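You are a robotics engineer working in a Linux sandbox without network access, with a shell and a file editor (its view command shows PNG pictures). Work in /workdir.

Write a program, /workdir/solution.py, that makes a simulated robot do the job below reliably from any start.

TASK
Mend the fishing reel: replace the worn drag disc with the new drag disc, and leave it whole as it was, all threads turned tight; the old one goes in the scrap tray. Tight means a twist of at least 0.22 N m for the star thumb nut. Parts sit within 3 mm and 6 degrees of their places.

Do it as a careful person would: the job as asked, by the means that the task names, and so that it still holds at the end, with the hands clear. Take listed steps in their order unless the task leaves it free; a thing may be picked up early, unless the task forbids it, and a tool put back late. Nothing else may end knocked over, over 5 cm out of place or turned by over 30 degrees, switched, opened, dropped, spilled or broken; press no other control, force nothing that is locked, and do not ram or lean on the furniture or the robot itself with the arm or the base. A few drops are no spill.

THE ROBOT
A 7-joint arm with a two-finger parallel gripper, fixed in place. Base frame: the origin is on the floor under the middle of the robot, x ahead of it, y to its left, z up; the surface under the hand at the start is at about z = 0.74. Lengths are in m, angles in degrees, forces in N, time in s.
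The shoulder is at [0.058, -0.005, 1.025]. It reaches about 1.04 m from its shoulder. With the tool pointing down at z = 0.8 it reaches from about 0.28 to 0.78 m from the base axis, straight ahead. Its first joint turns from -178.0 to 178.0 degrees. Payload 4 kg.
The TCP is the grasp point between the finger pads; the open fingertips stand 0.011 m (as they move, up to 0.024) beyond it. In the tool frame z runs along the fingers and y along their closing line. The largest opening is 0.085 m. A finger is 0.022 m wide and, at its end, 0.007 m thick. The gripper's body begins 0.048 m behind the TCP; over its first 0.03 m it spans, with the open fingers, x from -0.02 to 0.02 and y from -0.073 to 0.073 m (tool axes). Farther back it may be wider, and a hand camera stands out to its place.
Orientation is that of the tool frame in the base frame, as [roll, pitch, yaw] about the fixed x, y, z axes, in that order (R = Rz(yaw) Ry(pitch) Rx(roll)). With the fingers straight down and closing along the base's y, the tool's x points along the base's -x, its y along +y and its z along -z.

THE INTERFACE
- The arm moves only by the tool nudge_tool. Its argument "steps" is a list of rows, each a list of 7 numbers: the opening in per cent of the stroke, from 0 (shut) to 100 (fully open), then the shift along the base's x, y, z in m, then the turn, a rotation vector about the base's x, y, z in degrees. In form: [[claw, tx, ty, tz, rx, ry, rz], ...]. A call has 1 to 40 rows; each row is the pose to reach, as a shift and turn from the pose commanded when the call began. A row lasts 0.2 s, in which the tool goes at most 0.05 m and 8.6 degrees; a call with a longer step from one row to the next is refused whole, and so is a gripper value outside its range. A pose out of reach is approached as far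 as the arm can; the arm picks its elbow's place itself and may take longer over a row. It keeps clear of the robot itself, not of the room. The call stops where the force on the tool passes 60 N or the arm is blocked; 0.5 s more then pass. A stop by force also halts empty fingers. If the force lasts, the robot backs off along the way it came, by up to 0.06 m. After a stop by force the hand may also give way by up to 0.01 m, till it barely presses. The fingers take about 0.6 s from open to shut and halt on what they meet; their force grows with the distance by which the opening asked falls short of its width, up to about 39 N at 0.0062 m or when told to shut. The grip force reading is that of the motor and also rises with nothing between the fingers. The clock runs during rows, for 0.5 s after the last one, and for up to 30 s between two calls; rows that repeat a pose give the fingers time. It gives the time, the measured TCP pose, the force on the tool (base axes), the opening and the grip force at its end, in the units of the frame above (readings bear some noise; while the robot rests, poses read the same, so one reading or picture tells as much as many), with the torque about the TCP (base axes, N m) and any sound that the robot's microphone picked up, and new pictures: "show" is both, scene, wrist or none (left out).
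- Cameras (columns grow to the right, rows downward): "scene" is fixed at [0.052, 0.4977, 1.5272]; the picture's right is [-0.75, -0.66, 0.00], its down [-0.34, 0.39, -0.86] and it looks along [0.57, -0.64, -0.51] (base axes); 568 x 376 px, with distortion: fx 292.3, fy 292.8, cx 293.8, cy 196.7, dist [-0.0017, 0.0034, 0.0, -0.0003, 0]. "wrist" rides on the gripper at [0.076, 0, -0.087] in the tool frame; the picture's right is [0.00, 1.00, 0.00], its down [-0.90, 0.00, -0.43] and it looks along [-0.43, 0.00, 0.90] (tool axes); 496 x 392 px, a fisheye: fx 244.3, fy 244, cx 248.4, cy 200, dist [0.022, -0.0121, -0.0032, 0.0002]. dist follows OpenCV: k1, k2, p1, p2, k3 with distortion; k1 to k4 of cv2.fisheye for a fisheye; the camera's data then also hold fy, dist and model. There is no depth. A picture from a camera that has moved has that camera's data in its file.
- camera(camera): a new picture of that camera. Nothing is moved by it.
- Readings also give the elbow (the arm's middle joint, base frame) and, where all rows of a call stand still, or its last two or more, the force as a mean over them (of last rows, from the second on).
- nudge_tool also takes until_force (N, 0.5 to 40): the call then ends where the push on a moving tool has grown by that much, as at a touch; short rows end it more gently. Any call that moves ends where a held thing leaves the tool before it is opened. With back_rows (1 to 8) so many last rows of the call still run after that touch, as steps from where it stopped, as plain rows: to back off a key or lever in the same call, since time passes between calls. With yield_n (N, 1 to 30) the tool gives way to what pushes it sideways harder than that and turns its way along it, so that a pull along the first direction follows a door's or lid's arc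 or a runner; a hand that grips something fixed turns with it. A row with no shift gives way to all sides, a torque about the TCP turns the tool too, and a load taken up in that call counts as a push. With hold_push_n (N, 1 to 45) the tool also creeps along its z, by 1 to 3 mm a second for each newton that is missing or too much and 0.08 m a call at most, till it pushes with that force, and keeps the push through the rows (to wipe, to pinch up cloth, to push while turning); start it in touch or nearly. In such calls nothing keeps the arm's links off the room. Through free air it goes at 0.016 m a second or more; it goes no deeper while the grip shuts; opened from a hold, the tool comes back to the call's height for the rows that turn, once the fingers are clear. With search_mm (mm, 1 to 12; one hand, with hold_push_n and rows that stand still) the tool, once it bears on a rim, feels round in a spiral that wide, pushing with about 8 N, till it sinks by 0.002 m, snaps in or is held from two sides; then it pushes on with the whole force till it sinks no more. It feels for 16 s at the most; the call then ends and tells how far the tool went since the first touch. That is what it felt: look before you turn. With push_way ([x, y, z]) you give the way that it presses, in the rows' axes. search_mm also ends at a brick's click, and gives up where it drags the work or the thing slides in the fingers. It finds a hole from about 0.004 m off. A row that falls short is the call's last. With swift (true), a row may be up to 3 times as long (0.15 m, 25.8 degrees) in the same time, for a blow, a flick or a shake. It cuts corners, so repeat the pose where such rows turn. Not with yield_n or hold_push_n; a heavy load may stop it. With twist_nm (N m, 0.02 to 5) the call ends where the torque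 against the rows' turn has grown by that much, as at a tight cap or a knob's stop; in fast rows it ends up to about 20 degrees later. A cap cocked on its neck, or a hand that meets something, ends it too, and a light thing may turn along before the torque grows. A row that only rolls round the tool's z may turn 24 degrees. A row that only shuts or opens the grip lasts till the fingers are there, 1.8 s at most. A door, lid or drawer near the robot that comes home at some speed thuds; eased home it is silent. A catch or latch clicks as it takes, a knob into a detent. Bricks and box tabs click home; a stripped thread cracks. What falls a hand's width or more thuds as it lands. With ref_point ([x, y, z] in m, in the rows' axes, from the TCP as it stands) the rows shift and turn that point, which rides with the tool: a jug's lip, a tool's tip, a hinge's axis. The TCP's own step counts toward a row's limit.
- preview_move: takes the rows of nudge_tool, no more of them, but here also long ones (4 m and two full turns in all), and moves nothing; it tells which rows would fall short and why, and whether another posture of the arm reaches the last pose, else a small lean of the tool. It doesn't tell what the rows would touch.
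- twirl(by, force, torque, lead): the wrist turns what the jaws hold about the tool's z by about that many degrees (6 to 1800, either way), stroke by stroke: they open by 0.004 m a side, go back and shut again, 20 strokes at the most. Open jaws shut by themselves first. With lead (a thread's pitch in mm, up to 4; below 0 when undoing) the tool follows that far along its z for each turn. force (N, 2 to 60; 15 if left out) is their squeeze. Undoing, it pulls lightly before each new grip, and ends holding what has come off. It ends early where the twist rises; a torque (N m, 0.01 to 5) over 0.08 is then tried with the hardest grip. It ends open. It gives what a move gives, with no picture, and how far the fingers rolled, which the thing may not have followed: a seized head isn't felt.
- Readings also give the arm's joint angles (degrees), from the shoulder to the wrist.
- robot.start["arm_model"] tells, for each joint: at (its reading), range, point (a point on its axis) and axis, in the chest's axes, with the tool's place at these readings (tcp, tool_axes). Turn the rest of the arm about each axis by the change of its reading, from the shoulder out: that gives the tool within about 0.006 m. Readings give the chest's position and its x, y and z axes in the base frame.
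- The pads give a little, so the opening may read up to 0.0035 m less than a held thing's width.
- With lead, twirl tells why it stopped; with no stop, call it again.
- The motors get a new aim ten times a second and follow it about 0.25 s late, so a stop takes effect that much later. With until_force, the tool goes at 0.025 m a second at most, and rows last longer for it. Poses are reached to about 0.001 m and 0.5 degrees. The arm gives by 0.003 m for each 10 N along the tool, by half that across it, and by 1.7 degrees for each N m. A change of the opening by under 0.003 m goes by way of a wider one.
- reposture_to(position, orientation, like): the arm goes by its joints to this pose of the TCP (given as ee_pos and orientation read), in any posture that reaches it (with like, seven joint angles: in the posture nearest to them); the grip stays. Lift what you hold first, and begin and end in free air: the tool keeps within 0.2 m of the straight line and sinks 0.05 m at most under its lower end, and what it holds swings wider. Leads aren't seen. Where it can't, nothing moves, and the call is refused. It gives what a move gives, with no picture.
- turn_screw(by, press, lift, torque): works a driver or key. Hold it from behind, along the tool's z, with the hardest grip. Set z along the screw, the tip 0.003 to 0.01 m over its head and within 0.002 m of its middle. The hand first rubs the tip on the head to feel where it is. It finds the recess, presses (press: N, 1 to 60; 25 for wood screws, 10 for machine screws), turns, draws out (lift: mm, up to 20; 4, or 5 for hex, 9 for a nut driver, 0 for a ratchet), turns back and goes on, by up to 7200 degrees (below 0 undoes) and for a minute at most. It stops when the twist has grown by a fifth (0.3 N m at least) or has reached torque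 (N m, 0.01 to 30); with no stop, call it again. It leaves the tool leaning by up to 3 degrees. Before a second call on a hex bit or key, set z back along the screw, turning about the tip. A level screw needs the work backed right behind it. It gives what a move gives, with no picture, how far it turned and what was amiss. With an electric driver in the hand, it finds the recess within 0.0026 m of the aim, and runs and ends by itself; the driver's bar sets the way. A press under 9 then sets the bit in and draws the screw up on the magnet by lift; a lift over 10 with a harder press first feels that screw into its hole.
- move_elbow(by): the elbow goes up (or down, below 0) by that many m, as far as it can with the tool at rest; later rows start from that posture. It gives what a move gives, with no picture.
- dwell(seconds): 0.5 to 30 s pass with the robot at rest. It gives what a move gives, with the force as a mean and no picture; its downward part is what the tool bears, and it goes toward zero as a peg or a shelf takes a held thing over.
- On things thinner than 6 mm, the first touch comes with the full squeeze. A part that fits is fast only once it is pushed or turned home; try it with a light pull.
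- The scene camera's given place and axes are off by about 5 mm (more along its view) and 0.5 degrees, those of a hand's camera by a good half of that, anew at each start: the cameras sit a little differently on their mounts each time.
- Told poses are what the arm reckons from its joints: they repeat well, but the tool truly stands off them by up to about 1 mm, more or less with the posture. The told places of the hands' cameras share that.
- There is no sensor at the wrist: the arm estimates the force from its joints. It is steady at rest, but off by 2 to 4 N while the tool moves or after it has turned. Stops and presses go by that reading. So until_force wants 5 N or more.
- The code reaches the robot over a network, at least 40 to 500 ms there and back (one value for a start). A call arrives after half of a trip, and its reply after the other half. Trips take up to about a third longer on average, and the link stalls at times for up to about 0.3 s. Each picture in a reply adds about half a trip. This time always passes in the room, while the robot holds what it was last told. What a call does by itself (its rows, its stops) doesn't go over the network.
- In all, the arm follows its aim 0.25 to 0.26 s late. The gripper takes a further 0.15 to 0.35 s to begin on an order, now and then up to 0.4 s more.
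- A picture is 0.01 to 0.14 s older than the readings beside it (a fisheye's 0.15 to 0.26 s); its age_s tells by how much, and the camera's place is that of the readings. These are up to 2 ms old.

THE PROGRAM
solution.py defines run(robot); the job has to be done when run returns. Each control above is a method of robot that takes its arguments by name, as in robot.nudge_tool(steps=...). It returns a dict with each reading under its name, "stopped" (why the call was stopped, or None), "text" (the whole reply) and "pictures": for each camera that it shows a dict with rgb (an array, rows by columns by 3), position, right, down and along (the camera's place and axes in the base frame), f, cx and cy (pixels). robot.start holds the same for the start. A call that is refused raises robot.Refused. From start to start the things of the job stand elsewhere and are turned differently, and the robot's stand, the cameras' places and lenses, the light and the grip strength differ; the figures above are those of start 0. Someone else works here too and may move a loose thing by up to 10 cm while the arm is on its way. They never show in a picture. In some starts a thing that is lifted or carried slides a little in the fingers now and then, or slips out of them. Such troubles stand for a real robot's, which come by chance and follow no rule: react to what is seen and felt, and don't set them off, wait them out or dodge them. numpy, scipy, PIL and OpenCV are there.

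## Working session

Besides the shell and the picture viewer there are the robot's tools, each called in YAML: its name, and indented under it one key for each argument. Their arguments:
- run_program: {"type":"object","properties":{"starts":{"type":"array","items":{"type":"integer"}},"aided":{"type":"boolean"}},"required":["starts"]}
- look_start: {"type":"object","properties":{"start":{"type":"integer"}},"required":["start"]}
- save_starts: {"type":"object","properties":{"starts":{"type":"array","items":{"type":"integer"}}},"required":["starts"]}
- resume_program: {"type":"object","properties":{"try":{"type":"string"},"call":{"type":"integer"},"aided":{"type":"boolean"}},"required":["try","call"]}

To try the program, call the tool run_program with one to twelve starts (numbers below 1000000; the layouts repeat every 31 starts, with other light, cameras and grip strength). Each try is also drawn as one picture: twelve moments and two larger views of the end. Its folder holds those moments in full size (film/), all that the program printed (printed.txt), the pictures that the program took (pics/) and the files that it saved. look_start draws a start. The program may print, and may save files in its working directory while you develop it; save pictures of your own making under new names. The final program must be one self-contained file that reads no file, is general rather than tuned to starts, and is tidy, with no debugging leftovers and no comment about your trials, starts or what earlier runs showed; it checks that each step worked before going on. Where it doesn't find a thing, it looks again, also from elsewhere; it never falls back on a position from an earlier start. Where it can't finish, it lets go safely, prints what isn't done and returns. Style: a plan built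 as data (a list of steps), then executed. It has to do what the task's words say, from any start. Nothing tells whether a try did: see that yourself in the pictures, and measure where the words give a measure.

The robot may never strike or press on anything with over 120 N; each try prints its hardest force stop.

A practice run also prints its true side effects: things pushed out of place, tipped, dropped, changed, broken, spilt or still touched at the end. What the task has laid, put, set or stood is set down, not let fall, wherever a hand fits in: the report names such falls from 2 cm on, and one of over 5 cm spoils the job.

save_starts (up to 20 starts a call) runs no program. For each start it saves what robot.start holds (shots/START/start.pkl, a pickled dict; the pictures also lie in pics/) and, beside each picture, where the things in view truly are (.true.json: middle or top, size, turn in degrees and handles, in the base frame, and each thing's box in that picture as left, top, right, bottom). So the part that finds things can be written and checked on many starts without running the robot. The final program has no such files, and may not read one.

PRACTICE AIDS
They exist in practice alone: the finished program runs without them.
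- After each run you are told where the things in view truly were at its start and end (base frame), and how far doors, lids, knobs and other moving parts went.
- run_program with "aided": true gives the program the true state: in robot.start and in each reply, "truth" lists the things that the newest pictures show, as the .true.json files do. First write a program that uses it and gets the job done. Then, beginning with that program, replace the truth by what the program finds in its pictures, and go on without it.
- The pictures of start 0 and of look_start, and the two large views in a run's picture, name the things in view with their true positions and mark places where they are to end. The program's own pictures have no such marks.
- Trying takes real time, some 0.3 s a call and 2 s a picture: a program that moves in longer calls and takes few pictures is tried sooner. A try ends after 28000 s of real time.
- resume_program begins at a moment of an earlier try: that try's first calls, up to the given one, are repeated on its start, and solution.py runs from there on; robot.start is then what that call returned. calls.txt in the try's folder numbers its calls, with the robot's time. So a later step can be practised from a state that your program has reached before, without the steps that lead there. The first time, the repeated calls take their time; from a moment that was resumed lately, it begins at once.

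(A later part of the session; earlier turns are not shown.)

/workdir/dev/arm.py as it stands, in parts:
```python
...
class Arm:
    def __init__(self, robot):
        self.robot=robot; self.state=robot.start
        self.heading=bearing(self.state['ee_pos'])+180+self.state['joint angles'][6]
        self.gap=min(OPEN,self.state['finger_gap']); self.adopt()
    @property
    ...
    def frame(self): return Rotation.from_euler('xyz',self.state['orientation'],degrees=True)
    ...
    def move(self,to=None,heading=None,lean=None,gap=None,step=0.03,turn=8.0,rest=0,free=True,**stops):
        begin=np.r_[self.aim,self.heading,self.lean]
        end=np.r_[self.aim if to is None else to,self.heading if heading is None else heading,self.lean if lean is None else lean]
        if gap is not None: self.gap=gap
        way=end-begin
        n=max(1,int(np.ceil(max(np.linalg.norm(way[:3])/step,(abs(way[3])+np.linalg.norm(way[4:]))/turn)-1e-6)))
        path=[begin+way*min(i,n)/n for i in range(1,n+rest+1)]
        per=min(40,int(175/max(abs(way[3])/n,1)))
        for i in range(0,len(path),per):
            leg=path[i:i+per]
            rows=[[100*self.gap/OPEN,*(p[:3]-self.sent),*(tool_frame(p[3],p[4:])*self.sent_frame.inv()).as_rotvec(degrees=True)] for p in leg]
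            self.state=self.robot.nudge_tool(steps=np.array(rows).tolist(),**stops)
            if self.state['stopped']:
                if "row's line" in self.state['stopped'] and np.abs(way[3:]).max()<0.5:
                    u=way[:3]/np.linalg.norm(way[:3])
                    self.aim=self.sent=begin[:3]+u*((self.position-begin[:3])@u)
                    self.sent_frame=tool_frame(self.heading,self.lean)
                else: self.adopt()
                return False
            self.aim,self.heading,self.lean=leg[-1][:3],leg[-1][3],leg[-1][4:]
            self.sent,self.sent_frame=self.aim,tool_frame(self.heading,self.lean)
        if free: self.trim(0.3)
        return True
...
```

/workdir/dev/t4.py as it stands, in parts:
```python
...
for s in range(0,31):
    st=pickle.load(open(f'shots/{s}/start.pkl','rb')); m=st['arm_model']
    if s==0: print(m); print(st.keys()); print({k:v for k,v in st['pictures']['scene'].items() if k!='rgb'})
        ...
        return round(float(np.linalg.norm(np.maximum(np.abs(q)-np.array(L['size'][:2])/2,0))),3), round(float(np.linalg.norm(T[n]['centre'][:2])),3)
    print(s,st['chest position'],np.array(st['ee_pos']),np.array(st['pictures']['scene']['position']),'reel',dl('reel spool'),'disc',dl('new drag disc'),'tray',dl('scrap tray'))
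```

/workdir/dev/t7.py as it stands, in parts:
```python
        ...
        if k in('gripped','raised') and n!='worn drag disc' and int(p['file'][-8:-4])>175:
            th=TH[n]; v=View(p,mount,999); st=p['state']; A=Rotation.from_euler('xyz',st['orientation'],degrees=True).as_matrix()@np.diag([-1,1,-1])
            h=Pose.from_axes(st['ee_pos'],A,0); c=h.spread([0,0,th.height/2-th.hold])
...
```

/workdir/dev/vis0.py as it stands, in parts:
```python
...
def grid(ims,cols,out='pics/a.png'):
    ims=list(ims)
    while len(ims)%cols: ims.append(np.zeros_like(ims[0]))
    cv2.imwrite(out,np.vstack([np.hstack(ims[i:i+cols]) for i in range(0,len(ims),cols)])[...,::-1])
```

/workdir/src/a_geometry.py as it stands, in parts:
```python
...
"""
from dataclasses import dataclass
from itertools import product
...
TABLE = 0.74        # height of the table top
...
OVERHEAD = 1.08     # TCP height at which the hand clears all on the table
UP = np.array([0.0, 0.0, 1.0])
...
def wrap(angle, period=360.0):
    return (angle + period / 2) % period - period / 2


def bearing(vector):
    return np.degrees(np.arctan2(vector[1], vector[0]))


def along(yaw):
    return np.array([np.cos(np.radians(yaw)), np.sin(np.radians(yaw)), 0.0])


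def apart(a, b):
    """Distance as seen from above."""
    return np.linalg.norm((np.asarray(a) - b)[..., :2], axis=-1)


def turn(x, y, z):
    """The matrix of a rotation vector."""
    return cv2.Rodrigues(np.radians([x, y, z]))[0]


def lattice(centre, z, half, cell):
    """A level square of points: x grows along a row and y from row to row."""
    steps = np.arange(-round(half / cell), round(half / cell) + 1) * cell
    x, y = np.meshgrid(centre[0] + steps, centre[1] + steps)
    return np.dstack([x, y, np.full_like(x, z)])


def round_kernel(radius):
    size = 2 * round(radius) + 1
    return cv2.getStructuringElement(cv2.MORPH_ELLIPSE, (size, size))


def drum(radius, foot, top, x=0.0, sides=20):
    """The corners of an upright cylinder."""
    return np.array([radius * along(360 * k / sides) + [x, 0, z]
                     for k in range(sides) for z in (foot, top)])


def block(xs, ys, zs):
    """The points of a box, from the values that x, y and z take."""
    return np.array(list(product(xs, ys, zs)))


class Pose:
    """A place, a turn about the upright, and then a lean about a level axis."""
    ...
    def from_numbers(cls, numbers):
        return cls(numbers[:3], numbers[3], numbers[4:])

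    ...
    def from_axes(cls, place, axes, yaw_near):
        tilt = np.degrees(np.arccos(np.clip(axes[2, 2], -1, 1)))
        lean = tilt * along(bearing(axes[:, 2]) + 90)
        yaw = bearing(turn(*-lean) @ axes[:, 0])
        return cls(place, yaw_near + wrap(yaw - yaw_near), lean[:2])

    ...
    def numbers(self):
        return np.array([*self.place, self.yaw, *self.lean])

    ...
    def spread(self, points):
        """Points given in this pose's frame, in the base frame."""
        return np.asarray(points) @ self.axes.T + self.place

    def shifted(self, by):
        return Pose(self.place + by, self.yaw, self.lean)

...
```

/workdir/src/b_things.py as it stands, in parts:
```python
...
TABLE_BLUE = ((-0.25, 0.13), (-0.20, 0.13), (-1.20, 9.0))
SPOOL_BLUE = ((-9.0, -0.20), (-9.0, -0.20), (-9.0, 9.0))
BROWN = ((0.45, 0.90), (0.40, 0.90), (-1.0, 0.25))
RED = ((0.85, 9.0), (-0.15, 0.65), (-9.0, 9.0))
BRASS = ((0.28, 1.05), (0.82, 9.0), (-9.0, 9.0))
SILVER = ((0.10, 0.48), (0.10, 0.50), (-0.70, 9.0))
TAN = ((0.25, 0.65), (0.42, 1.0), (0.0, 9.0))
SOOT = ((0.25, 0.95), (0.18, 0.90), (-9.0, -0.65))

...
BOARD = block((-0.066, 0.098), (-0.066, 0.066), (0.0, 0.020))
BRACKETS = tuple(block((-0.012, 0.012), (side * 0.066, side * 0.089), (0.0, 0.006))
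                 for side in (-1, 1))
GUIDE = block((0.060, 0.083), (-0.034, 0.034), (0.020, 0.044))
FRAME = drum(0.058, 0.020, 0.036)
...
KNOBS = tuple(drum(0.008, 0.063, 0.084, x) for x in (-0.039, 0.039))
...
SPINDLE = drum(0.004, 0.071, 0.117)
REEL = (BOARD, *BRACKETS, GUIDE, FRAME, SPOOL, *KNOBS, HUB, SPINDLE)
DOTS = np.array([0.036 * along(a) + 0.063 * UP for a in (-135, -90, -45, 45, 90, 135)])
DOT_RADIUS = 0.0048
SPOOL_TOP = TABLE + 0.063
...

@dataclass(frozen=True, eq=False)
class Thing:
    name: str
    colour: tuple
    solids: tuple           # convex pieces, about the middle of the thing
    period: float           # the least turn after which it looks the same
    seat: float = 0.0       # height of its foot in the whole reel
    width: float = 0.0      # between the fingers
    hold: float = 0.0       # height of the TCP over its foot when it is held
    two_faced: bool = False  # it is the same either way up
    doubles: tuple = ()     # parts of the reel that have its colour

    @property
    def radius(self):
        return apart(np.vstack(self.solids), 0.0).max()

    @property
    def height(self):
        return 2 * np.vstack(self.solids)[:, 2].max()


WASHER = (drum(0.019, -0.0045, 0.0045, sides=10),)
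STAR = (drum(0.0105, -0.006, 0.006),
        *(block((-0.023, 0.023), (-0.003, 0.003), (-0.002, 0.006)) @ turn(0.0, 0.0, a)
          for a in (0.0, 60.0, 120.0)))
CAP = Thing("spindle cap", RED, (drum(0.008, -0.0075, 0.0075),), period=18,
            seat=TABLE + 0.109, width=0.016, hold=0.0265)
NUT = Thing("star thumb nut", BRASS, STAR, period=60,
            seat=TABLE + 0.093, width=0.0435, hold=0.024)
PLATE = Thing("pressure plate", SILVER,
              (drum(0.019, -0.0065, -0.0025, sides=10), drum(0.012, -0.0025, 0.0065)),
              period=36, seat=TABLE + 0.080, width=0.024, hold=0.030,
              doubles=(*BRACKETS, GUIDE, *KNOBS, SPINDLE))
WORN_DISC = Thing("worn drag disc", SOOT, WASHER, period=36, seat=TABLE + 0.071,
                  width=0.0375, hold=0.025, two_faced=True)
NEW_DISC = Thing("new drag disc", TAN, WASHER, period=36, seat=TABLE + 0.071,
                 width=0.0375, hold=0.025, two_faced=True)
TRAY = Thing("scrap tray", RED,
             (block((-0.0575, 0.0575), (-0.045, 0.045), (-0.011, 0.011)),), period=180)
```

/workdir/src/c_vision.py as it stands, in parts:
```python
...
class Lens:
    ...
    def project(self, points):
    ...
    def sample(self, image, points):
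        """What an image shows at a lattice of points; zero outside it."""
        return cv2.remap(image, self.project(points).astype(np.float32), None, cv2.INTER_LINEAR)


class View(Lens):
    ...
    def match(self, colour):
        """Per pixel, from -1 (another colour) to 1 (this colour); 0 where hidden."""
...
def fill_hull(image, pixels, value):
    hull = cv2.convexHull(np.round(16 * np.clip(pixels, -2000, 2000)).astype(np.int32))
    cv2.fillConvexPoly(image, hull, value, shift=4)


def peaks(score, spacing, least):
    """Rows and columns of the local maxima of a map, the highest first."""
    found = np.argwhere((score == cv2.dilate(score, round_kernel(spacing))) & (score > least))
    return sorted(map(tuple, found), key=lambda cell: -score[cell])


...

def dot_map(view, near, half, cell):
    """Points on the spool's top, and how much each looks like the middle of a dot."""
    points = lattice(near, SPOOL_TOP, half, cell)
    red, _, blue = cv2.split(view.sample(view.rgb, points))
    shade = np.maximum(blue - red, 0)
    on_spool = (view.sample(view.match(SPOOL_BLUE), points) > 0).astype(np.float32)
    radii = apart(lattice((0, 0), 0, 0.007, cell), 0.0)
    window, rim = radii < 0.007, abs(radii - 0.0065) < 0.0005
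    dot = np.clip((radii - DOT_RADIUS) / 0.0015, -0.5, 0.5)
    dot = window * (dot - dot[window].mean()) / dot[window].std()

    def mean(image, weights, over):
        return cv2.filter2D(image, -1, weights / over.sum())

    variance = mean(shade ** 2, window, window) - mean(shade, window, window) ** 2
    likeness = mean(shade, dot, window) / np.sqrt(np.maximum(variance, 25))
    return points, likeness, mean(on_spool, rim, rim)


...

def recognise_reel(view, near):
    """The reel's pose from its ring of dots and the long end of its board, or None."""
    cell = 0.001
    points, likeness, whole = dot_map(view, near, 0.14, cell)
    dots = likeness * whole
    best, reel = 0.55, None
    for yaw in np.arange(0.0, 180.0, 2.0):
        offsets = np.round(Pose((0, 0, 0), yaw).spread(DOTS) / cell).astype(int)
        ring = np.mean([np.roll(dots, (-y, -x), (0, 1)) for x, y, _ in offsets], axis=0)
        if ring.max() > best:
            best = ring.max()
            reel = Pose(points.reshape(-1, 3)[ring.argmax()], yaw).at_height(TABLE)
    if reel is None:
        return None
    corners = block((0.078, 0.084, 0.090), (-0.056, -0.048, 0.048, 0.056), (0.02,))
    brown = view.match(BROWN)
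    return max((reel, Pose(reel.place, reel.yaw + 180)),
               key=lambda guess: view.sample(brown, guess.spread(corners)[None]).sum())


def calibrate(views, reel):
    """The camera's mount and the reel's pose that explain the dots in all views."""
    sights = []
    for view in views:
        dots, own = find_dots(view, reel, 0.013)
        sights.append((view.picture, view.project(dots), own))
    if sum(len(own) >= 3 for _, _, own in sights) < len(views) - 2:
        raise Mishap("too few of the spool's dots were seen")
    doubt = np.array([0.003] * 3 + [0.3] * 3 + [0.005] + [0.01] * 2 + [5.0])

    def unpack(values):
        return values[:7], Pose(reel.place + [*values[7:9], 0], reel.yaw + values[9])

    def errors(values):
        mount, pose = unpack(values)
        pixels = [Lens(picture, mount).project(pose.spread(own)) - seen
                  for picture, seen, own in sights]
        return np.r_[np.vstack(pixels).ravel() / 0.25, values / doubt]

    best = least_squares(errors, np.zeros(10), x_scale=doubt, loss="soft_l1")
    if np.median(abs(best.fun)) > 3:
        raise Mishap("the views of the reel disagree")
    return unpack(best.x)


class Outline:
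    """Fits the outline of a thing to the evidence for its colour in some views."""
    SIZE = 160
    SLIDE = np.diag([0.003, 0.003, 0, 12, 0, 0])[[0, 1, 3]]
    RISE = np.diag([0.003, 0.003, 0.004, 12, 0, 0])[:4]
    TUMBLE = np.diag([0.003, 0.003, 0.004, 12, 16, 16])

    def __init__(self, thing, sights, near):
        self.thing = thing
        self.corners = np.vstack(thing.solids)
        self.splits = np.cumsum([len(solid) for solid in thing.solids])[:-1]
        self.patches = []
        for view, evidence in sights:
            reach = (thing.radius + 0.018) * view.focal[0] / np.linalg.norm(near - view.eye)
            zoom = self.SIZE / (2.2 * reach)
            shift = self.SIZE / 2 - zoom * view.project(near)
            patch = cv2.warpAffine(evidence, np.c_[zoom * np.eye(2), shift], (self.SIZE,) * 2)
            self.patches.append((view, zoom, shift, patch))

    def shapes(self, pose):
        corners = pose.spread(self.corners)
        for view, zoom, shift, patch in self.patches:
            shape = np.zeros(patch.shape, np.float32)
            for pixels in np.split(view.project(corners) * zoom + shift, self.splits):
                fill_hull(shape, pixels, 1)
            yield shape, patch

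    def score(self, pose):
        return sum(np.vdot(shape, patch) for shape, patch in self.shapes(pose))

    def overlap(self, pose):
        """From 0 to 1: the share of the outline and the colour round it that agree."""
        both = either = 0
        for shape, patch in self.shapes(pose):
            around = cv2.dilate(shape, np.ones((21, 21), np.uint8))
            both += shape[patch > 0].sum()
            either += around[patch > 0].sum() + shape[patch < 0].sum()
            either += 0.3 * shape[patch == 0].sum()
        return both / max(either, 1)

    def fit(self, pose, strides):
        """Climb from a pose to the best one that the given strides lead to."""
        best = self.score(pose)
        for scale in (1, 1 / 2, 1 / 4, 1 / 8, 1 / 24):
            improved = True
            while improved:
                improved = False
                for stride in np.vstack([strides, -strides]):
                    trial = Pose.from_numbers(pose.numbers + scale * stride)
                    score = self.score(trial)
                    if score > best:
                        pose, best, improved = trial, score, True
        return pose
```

View /workdir/pics/a.png

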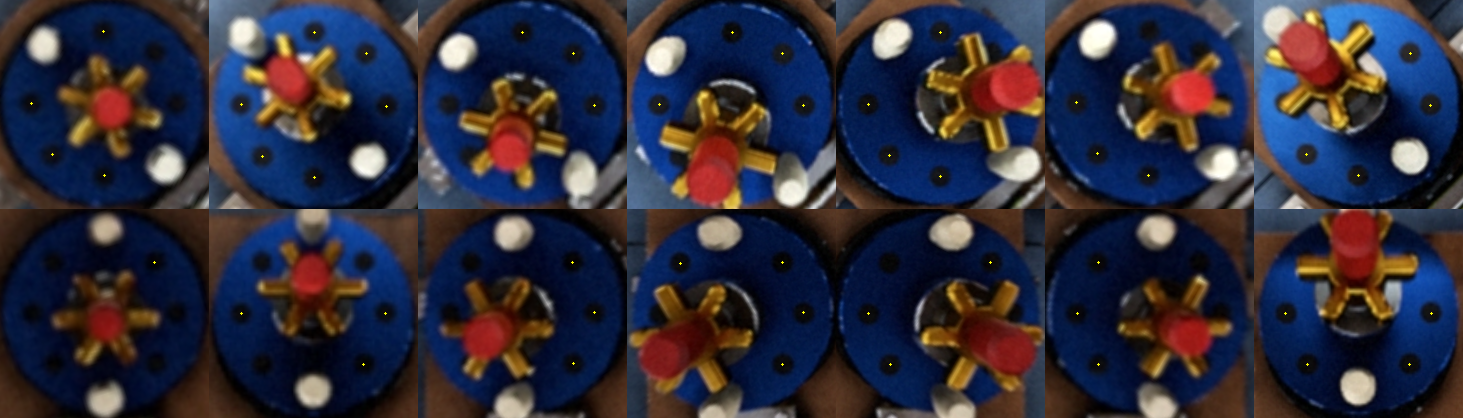

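```bash
cd /workdir; python3 - <<'E'
s=open('src/c_vision.py').read()
a=s.index('def dot_map'); b=s.index('def calibrate')
s=s[:a]+'''def recognise_reel(view, near):
    """The reel's rough pose from the colours of its knobs, spool and board, or None."""
    cell, half = 0.002, 0.24
    layers = []
    for colour, marks in REEL_MARKS:
        seen = view.sample(view.match(colour), lattice(near, TABLE + marks[0, 2], half, cell))
        layers.append((cv2.GaussianBlur(np.maximum(seen, 0), (0, 0), 0.003 / cell), marks))
    points = lattice(near, TABLE, half, cell).reshape(-1, 3)
    best, reel = 0.25, None
    for yaw in np.arange(0.0, 360.0, 3.0):
        score = 1.0
        for layer, marks in layers:
            offsets = np.round(Pose((0, 0, 0), yaw).spread(marks) / cell).astype(int)
            score *= np.mean([np.roll(layer, (-y, -x), (0, 1)) for x, y, _ in offsets], axis=0)
        if score.max() > best:
            best, reel = score.max(), Pose(points[score.argmax()], yaw)
    return reel


def find_dots(view, reel, within):
    """The spool's dots that are seen whole: their places, and those in the reel's frame."""
    cell = 0.0005
    points = lattice(reel.place, SPOOL_TOP, 0.06, cell)
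    red, _, blue = cv2.split(view.sample(view.rgb, points))
    shade = np.sqrt(np.maximum(blue - red, 0) + 10)
    on_spool = (view.sample(view.match(SPOOL_BLUE), points) > 0).astype(np.float32)
    radii = apart(lattice((0, 0), 0, 0.007, cell), 0.0)
    window, rim = radii < 0.007, abs(radii - 0.0065) < 0.0005
    dot = np.clip((radii - DOT_RADIUS) / 0.0015, -0.5, 0.5)
    dot = window * (dot - dot[window].mean()) / dot[window].std()

    def mean(image, weights):
        return cv2.filter2D(image, -1, weights / np.count_nonzero(weights))

    def summit(before, at, after):
        return cell * (before - after) / (2 * min(before - 2 * at + after, -1e-6))

    variance = mean(shade ** 2, window) - mean(shade, window) ** 2
    likeness = mean(shade, dot) / np.sqrt(np.maximum(variance, 0.1))
    whole = mean(on_spool, rim) > 0.9
    dots = np.array([
        points[i, j] + [summit(*likeness[i, j - 1:j + 2]), summit(*likeness[i - 1:i + 2, j]), 0]
        for i, j in peaks(np.pad(likeness[1:-1, 1:-1], 1), 7, 0.72) if whole[i, j]
    ]).reshape(-1, 3)
    gaps = apart(dots[:, None], reel.spread(DOTS))
    near = gaps.min(axis=1) < within
    return dots[near], DOTS[gaps.argmin(axis=1)[near]]


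'''+s[b:]
s=s.replace("[0.3] * 3 + [0.005]","[0.3] * 3 + [0.002]")
a=s.index('class Outline')
s=s[:a]+'''class Outline:
    """Fits the outline of a thing to the evidence for its colour in some views."""
    SIZE = 160
    STRIDES = np.diag([0.003, 0.003, 0.004, 12.0, 16.0, 16.0])
    SLIDE, RISE, TUMBLE = (0, 1), (0, 1, 2), (0, 1, 2, 4, 5)

    def __init__(self, thing, sights, near):
        self.thing = thing
        self.splits = np.cumsum([len(solid) for solid in thing.solids])[:-1]
        self.patches = []
        per_metre = self.SIZE / (2 * thing.radius + 0.045)
        self.fringe = round_kernel(0.006 * per_metre)
        for view, evidence in sights:
            zoom = per_metre * np.linalg.norm(near - view.eye) / view.focal[0]
            shift = self.SIZE / 2 - zoom * view.project(near)
            patch = cv2.warpAffine(evidence, np.c_[zoom * np.eye(2), shift], (self.SIZE,) * 2)
            patch = cv2.GaussianBlur(patch, (0, 0), 0.0012 * per_metre)
            self.patches.append((view, zoom, shift, patch))

    def shapes(self, pose):
        corners = pose.spread(self.thing.corners)
        for view, zoom, shift, patch in self.patches:
            shape = np.zeros(patch.shape, np.float32)
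            for pixels in np.split(view.project(corners) * zoom + shift, self.splits):
                fill_hull(shape, pixels, 1)
            yield shape, patch

    def score(self, pose):
        return sum((shape * patch).sum() for shape, patch in self.shapes(pose))

    def overlap(self, pose):
        """From 0 to 1: how well the outline and the patch of colour agree."""
        both = either = 0
        for shape, patch in self.shapes(pose):
            both += shape[patch > 0].sum()
            either += cv2.dilate(shape, self.fringe)[patch > 0].sum()
            either += shape[patch < 0].sum() + 0.3 * shape[patch == 0].sum()
        return both / max(either, 1)

    def fit(self, pose, freedom):
        """Climb from a pose to the best one, changing only some of its numbers."""
        strides = self.STRIDES[[*freedom] if self.thing.is_round else [*freedom, 3]]
        best = self.score(pose)
        for scale in (1, 1 / 2, 1 / 4, 1 / 8, 1 / 24):
            improved = True
            while improved:
                improved = False
                for stride in np.vstack([strides, -strides]):
                    trial = Pose.from_numbers(pose.numbers + scale * stride)
                    score = self.score(trial)
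                    if score > best:
                        pose, best, improved = trial, score, True
        return pose

    def best(self, poses, freedom):
        return max((self.fit(pose, freedom) for pose in poses), key=self.score)


'''
open('src/c_vision.py','w').write(s)

s=open('src/b_things.py').read()
a=s.index('@dataclass')
s=s[:a]+'''@dataclass(frozen=True, eq=False)
class Thing:
    name: str
    colour: tuple
    solids: tuple               # convex pieces, about the middle of the thing
    seat: float = 0.0           # height of its foot in the whole reel
    width: float = 0.0          # between the fingers
    hold: float = 0.0           # height of the TCP over its foot when it is held
    is_round: bool = True
    two_faced: bool = False     # it is the same either way up
    doubles: tuple = ()         # fixed parts of the reel that have its colour

    @property
    def corners(self):
        return np.vstack(self.solids)

    @property
    def radius(self):
        return apart(self.corners, 0.0).max()

    @property
    def height(self):
        return 2 * self.corners[:, 2].max()

    @property
    def girth(self):
        """How far over its middle it is widest."""
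        return self.corners[apart(self.corners, 0.0) > 0.9 * self.radius, 2].mean()


WASHER = (drum(0.0185, -0.0045, 0.0045),)
FLANGED_HUB = (drum(0.0185, -0.0065, -0.0025), drum(0.0118, -0.0025, 0.0065))
STAR = (drum(0.010, -0.006, 0.006),
        *(block((-0.023, 0.023), (-0.0027, 0.0027), (-0.002, 0.006)) @ turn(0.0, 0.0, angle)
          for angle in (0.0, 60.0, 120.0)))
CAP = Thing("spindle cap", RED, (drum(0.0078, -0.0075, 0.0075),),
            seat=TABLE + 0.109, width=0.016, hold=0.0265)
NUT = Thing("star thumb nut", BRASS, STAR,
            seat=TABLE + 0.093, width=0.0435, hold=0.024, is_round=False)
PLATE = Thing("pressure plate", SILVER, FLANGED_HUB,
              seat=TABLE + 0.080, width=0.024, hold=0.030,
              doubles=(*BRACKETS, GUIDE, *KNOBS))
WORN_DISC = Thing("worn drag disc", SOOT, WASHER,
                  seat=TABLE + 0.071, width=0.0372, hold=0.025, two_faced=True, doubles=(FRAME,))
NEW_DISC = Thing("new drag disc", TAN, WASHER,
                 seat=TABLE + 0.071, width=0.0372, hold=0.025, two_faced=True)
TRAY = Thing("scrap tray", RED, (block((-0.0575, 0.0575), (-0.045, 0.045), (-0.011, 0.011)),),
             is_round=False)
TRAY_INSIDE = block((-0.053, 0.053), (-0.0405, 0.0405), (-0.007,))


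'''
s=s.replace("REEL = (BOARD, *BRACKETS, GUIDE,","REEL = (*BRACKETS, BOARD, GUIDE,")
s=s.replace("DOTS = np","""REEL_MARKS = (
    (SILVER, block((-0.039, 0.039), (0.0,), (0.084,))),
    (SPOOL_BLUE, block((-0.017, 0.017), (-0.040, 0.040), (0.063,))),
    (BROWN, block((-0.057, 0.065, 0.088), (-0.056, 0.056), (0.020,))),
)
DOTS = np""")
s=s.replace("SOOT = ((0.25, 0.95), (0.18, 0.90)","SOOT = ((0.15, 1.0), (0.10, 0.90)")
s=s.replace("TAN = ((0.25, 0.65), (0.42, 1.0), (0.0, 9.0))","TAN = ((0.22, 0.66), (0.38, 1.0), (0.0, 9.0))")
open('src/b_things.py','w').write(s)
E
cat > src/d_arm.py <<'E'
# ------------------------------------------------------------ arm and hand

# A pose of the hand has its z toward the wrist and its x away from the camera.
OPEN = 0.085
CAMERA_BEHIND = 0.076
WRIST = 0.31 * UP
REACH = (0.29, 0.715)           # of the wrist from the shoulder
LEAN_RANGE = (-40.0, 70.0)      # of a hand at the table: camera down, camera up


def tip_reach(gap):
    """How far the fingertips stand beyond the TCP."""
    return np.interp(gap, (0.02, 0.04, 0.05, 0.06, 0.072, OPEN),
                     (0.0243, 0.0231, 0.0215, 0.0194, 0.016, 0.0114))


@cache
def hand_points(gap):
    """Points all over the fingers, the gripper's body, the camera and the wrist."""
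    def span(low, high, step):
        return np.linspace(low, high, int(np.ceil((high - low) / step)) + 1)

    tip, pad = -tip_reach(gap), gap / 2
    boxes = (((-0.011, 0.011), (pad, pad + 0.007), (tip, tip + 0.016), 0.004),
             ((-0.011, 0.011), (pad, pad + 0.015), (tip + 0.02, tip + 0.036), 0.006),
             ((-0.020, 0.020), (pad, pad + 0.032), (tip + 0.04, 0.048), 0.01),
             ((-0.020, 0.020), (0.0, 0.073), (0.048, 0.078), 0.01),
             ((-0.040, 0.040), (0.0, 0.060), (0.080, 0.140), 0.02),
             ((-0.105, -0.045), (0.0, 0.030), (0.068, 0.130), 0.012),
             ((-0.055, 0.055), (0.0, 0.055), (0.150, 0.360), 0.03))
    half = np.vstack([block(*(span(*ends, step) for ends in box)) for *box, step in boxes])
    return np.vstack([half, half * [1, -1, 1]])


class Arm:
    """Moves the hand to absolute poses, by keeping track of the one last commanded."""

    def __init__(self, robot):
        self.robot = robot
        self.reading = start = robot.start
        self.gap = min(OPEN, start["finger_gap"])
        self.shoulder = start["chest position"] + np.dot(start["arm_model"]["point"][1],
                                                         start["chest axes"])
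        self.aim = Pose(start["ee_pos"], bearing(start["ee_pos"]) + 180 + start["joint angles"][6])
        self.aim = self.commanded = self.pose

    @property
    def pose(self):
        tool = Rotation.from_euler("xyz", self.reading["orientation"], degrees=True).as_matrix()
        return Pose.from_axes(self.reading["ee_pos"], tool * [-1, 1, -1], self.aim.yaw)

    @staticmethod
    def unwound(pose):
        """The same pose, counted so that the last joint is within half a turn of its middle."""
        middle = bearing(pose.place) + 180
        return Pose(pose.place, middle + wrap(pose.yaw - middle), pose.lean)

    def reaches(self, pose):
        stretch = np.linalg.norm(pose.spread(WRIST) - self.shoulder)
        roll = abs(wrap(pose.yaw - bearing(pose.place) - 180))
        return REACH[0] < stretch < REACH[1] and roll < 165 - pose.tilt / 2

    def drawn_in(self, pose):
        """An upright pose, moved toward the robot if it lies too far out."""
        wrist = pose.spread(WRIST) - self.shoulder
        excess = apart(wrist, 0.0) - np.sqrt((REACH[1] - 0.01) ** 2 - wrist[2] ** 2)
        return pose.shifted(-max(excess, 0.0) * along(bearing(wrist)))

    def move(self, goal, gap=None, step=0.03, swing=8.0, rest=0, **stops):
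        """Go straight to a pose. Tells whether it got there without a stop."""
        self.gap = self.gap if gap is None else gap
        begin = self.aim
        way = goal.numbers - begin.numbers
        rows = max(np.linalg.norm(way[:3]) / step, (abs(way[3]) + np.linalg.norm(way[4:])) / swing)
        rows = max(1, int(np.ceil(rows - 1e-6)))
        path = [Pose.from_numbers(begin.numbers + way * min(row / rows, 1))
                for row in range(1, rows + rest + 1)]
        per_call = min(40, int(175 / max(abs(way[3]) / rows, 1)))
        for first in range(0, len(path), per_call):
            leg = path[first:first + per_call]
            self.reading = self.robot.nudge_tool(steps=[self.row(pose) for pose in leg], **stops)
            if self.reading["stopped"]:
                self.aim = leg[len(leg) // 2]
                self.aim = self.commanded = self.stopping_pose(begin, way)
                return False
            self.aim = self.commanded = leg[-1]
        return True

    def row(self, pose):
        swing = Rotation.from_matrix(pose.axes @ self.commanded.axes.T).as_rotvec(degrees=True)
        return np.r_[100 * self.gap / OPEN, pose.place - self.commanded.place, swing].tolist()

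    def stopping_pose(self, begin, way):
        """After a touch the robot holds a pose on its line; else the one that it is in."""
        if "row's line" not in self.reading["stopped"] or abs(way[3:]).max() > 0.5:
            return self.pose
        line = way[:3] / max(np.linalg.norm(way[:3]), 1e-9)
        return begin.shifted(line * (line @ (self.pose.place - begin.place)))

    def trim(self, share):
        """In free air, let the next move make up for a share of the present error."""
        error = self.pose.numbers - self.commanded.numbers
        self.commanded = Pose.from_numbers(self.commanded.numbers + share * error)


# --------------------------------------------------------------- the table

class TableMap:
    """What stands on the table round the reel, as a grid of heights."""
    CELL, HALF = 0.002, 0.56

    def __init__(self, reel):
        self.reel = reel
        self.points = lattice(reel.place, TABLE, self.HALF, self.CELL)
        self.bare = np.zeros(self.points.shape[:2], np.uint8)
        self.ground = self.heights = self.free = None
        self.widened = {}

    def cells(self, points):
        return (points[..., :2] - self.points[0, 0, :2]) / self.CELL

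    def read(self, grid, points):
        cells = np.clip(np.round(self.cells(points)).astype(int), 0, len(grid) - 1)
        return grid[cells[..., 1], cells[..., 0]]

    def kernel(self, radius):
        return round_kernel(radius / self.CELL)

    def learn(self, view):
        self.bare |= view.sample(view.match(TABLE_BLUE), self.points) > 0.2

    def update(self, things):
        """Draw the reel and these things; large areas never seen bare count as tall."""
        self.ground = np.full(self.bare.shape, TABLE, np.float32)
        solids = [self.reel.spread(solid) for solid in REEL]
        solids += [pose.spread(solid) for thing, pose in things.items() if thing is not TRAY
                   for solid in thing.solids]
        solids.sort(key=lambda solid: solid[:, 2].max())
        if TRAY in things:
            solids = [things[TRAY].spread(TRAY.corners), things[TRAY].spread(TRAY_INSIDE), *solids]
        for solid in solids:
            fill_hull(self.ground, self.cells(solid), solid[:, 2].max())

        covered = (self.ground > TABLE + 0.001).astype(np.uint8)
        bare = cv2.morphologyEx(self.bare, cv2.MORPH_CLOSE, self.kernel(0.006))
        known = cv2.morphologyEx(bare, cv2.MORPH_OPEN, self.kernel(0.01))
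        labels = cv2.connectedComponents(known | cv2.dilate(covered, self.kernel(0.03)))[1]
        known = labels == self.read(labels, self.reel.place)
        _, labels, stats, _ = cv2.connectedComponentsWithStats((~known).astype(np.uint8))
        large = stats[labels, cv2.CC_STAT_AREA] * self.CELL ** 2 > 0.02
        robot_side = (self.points - self.reel.place) @ along(bearing(self.reel.place)) < -0.25
        tall = ~known & large & ~robot_side
        self.free = bare & known & (1 - covered)
        self.heights = np.where(tall, np.float32(OVERHEAD - 0.06), self.ground)
        self.widened = {}

    def clear(self, points, margin):
        """Whether points are over all things, and over all within a margin beside them."""
        if margin not in self.widened:
            self.widened[margin] = cv2.dilate(self.heights, self.kernel(margin))
        return bool((points[:, 2] > self.read(self.widened[margin], points)).all())

    def parking_spots(self):
        """Costs and places of bare spots; roomy ones near the reel cost least."""
        room = cv2.distanceTransform(self.free, cv2.DIST_L2, 5)[::8, ::8] * self.CELL
        points = self.points[::8, ::8]
        from_base, from_reel = apart(points, 0.0), apart(points, self.reel.place)
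        cost = 200 * from_reel + 50 * from_base + 600 * np.maximum(0.075 - room, 0)
        usable = (room > 0.04) & (abs(from_base - 0.54) < 0.17) & (from_reel < 0.32)
        return list(zip(cost[usable], points[usable]))


@dataclass
class Grasp:
    hand: Pose          # where the hand closes
    width: float        # what the fingers should then read
    opening: float      # their gap before and after
    pitch: float = 0.0  # of the hand against the part's axis
    square: bool = True  # the part is held as it must be to go on the spindle


def possible_grasps(part, pose):
    """Every way to hold a part that lies in this pose, with its cost."""
    for spin in np.arange(0.0, 360.0, 15.0 if part.is_round else 60.0):
        hand = Pose(pose.spread((part.hold - part.height / 2) * UP), pose.yaw + spin, pose.lean)
        for aside, higher in product((0.0, -0.006, 0.006), (0.0, 0.002)):
            cost = 3000 * abs(aside) + 6000 * higher + 0.008 * hand.tilt ** 2
            yield (cost, Pose(hand.spread([aside, 0, higher]), hand.yaw, hand.lean), part.width,
                   0.0, aside == higher == pose.tilt == 0)
        for pitch in (*range(-160, -19, 10), *range(20, 161, 10)):
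            axes = hand.axes @ turn(0.0, 0.0, 90.0) @ turn(0.0, float(pitch), 0.0)
            leaning = Pose.from_axes(pose.spread(part.girth * UP), axes, 0.0)
            if leaning.tilt > LEAN_RANGE[1] + 1:
                continue
            to_set_down = np.clip(pitch, *LEAN_RANGE)
            for aside, depth in product((0.0, -0.004, 0.004, -0.008, 0.008), (0.006, 0.004, 0.002)):
                cost = (35 + 3 * abs(pitch - to_set_down) + 1500 * abs(aside) - 3000 * depth
                        + 0.008 * (leaning.tilt ** 2 + to_set_down ** 2) + 20)
                place = leaning.spread([aside, 0, tip_reach(2 * part.radius) - depth])
                yield cost, Pose(place, leaning.yaw, leaning.lean), 2 * part.radius, pitch, False


E
sed -i 's/^from dataclasses import dataclass/from dataclasses import dataclass\nfrom functools import cache/' src/a_geometry.py
grep -n "insert\|snap" runs/012_start1/log.txt | grep -v "PIC\|INHAND" | tail -12 | cut -c1-330; grep -n "snap" runs/012_start[23]/log.txt -B4 | grep -v "PIC\|INHAND" | cut -c1-200
```

```text
210:190 insert>move t 342.9 [0.4875, 0.4458, 0.888] [-179.9, 0.0, 44.9] F [1.3, 0.7, 1.5] T 0.06 g 0.0375 26.8 j 20.7 8.6 
211:191 insert>move t 351.4 [0.4875, 0.4461, 0.8354] [-179.9, 0.0, 44.9] F [0.1, -0.2, 0.9] T -0.08 g 0.0375 26.4 j 19.5 9.2 ['stopped in row 39: the force on the tool changed by as much as was asked; the commanded pose now lies on the r']
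233:209 insert>move t 369.1 [0.4869, 0.4461, 0.8882] [-179.9, 0.0, 45.0] F [-0.5, -0.3, -0.7] T -0.15 g 0.0239 27.0 j 18.9 7.7 
234:210 insert>move t 375.8 [0.4873, 0.4454, 0.8496] [-179.9, 0.0, 44.9] F [-0.8, 0.2, 0.2] T 0.08 g 0.0239 27.2 j 19.8 9.1 ['stopped in row 30: the force on the tool changed by as much as was asked; the commanded pose now lies on the r']
256:228 insert>move t 394.0 [0.4873, 0.4458, 0.8878] [-179.8, 0.2, 45.1] F [1.4, 0.6, -0.4] T 0.06 g 0.0437 26.6 j 20.3 8.5 
257:229 insert>move t 398.8 [0.4876, 0.4461, 0.864] [-179.7, 0.1, 45.1] F [-0.3, -0.2, 0.3] T 0.07 g 0.0431 27.0 j 19.7 8.9 ['stopped in row 21: the force on the tool changed by as much as was asked; the commanded pose now lies on the r']
369:323 insert>move t 648.4 [0.4853, 0.4442, 0.8882] [-179.9, 0.1, 45.0] F [1.0, -0.4, 0.9] T -0.01 g 0.0161 26.5 j 19.5 8.1 
370:324 insert>move t 651.6 [0.4861, 0.4446, 0.8759] [-179.9, 0.1, 45.0] F [-0.1, 0.8, 0.6] T 0.03 g 0.0161 27.0 j 19.1 8.2 ['stopped in row 12: the force on the tool changed by as much as was asked; the commanded pose now lies on the r']
373:326 move t 655.4 [0.4862, 0.4449, 0.8744] [-179.9, 0.0, 45.0] F [0.4, 0.1, -0.3] T -0.04 g 0.0161 27.1 j 18.9 8.1 ['heard: snap', 'stopped in row 12: the force on the tool changed by as much as was asked; the commanded pose now lies on the r']
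runs/012_start2/log.txt-370-324 insert>move t 628.8 [0.5939, 0.3397, 0.888] [179.9, 0.1, 45.1] F [-1.4, 1.9, -0.3] T 0.09 g 0.0161 38.3 j 23.3 22.9 
runs/012_start2/log.txt-371-325 insert>move t 631.8 [0.5939, 0.3392, 0.8757] [179.9, 0.1, 45.1] F [0.7, 0.1, 0.8] T 0.11 g 0.0161 38.5 j 22.9 23.1 ['stopped in row 11: the force on the tool changed by
runs/012_start2/log.txt:374:327 move t 635.1 [0.5936, 0.339, 0.8745] [179.9, 0.0, 45.1] F [-0.3, -0.4, 1.4] T -0.07 g 0.0161 38.8 j 22.7 23.0 ['heard: snap', 'stopped in row 12: the force on the tool 
--
runs/012_start3/log.txt-366-320 insert>move t 726.0 [0.1801, 0.6105, 0.8875] [-179.8, -0.1, 90.2] F [5.7, -2.2, 1.9] T 0.22 g 0.016 37.8 j -15.4 4.5 
runs/012_start3/log.txt-367-321 insert>move t 729.2 [0.1799, 0.6099, 0.8761] [-179.8, -0.1, 90.2] F [0.1, -0.4, -0.5] T 0.1 g 0.016 38.1 j -15.3 4.3 ['stopped in row 12: the force on the tool changed 
runs/012_start3/log.txt:370:323 move t 733.5 [0.1803, 0.6097, 0.8752] [-179.8, -0.2, 90.1] F [-1.0, 0.2, 1.5] T -0.15 g 0.016 38.1 j -15.4 4.3 ['heard: snap', 'stopped in row 12: the force on the tool
```

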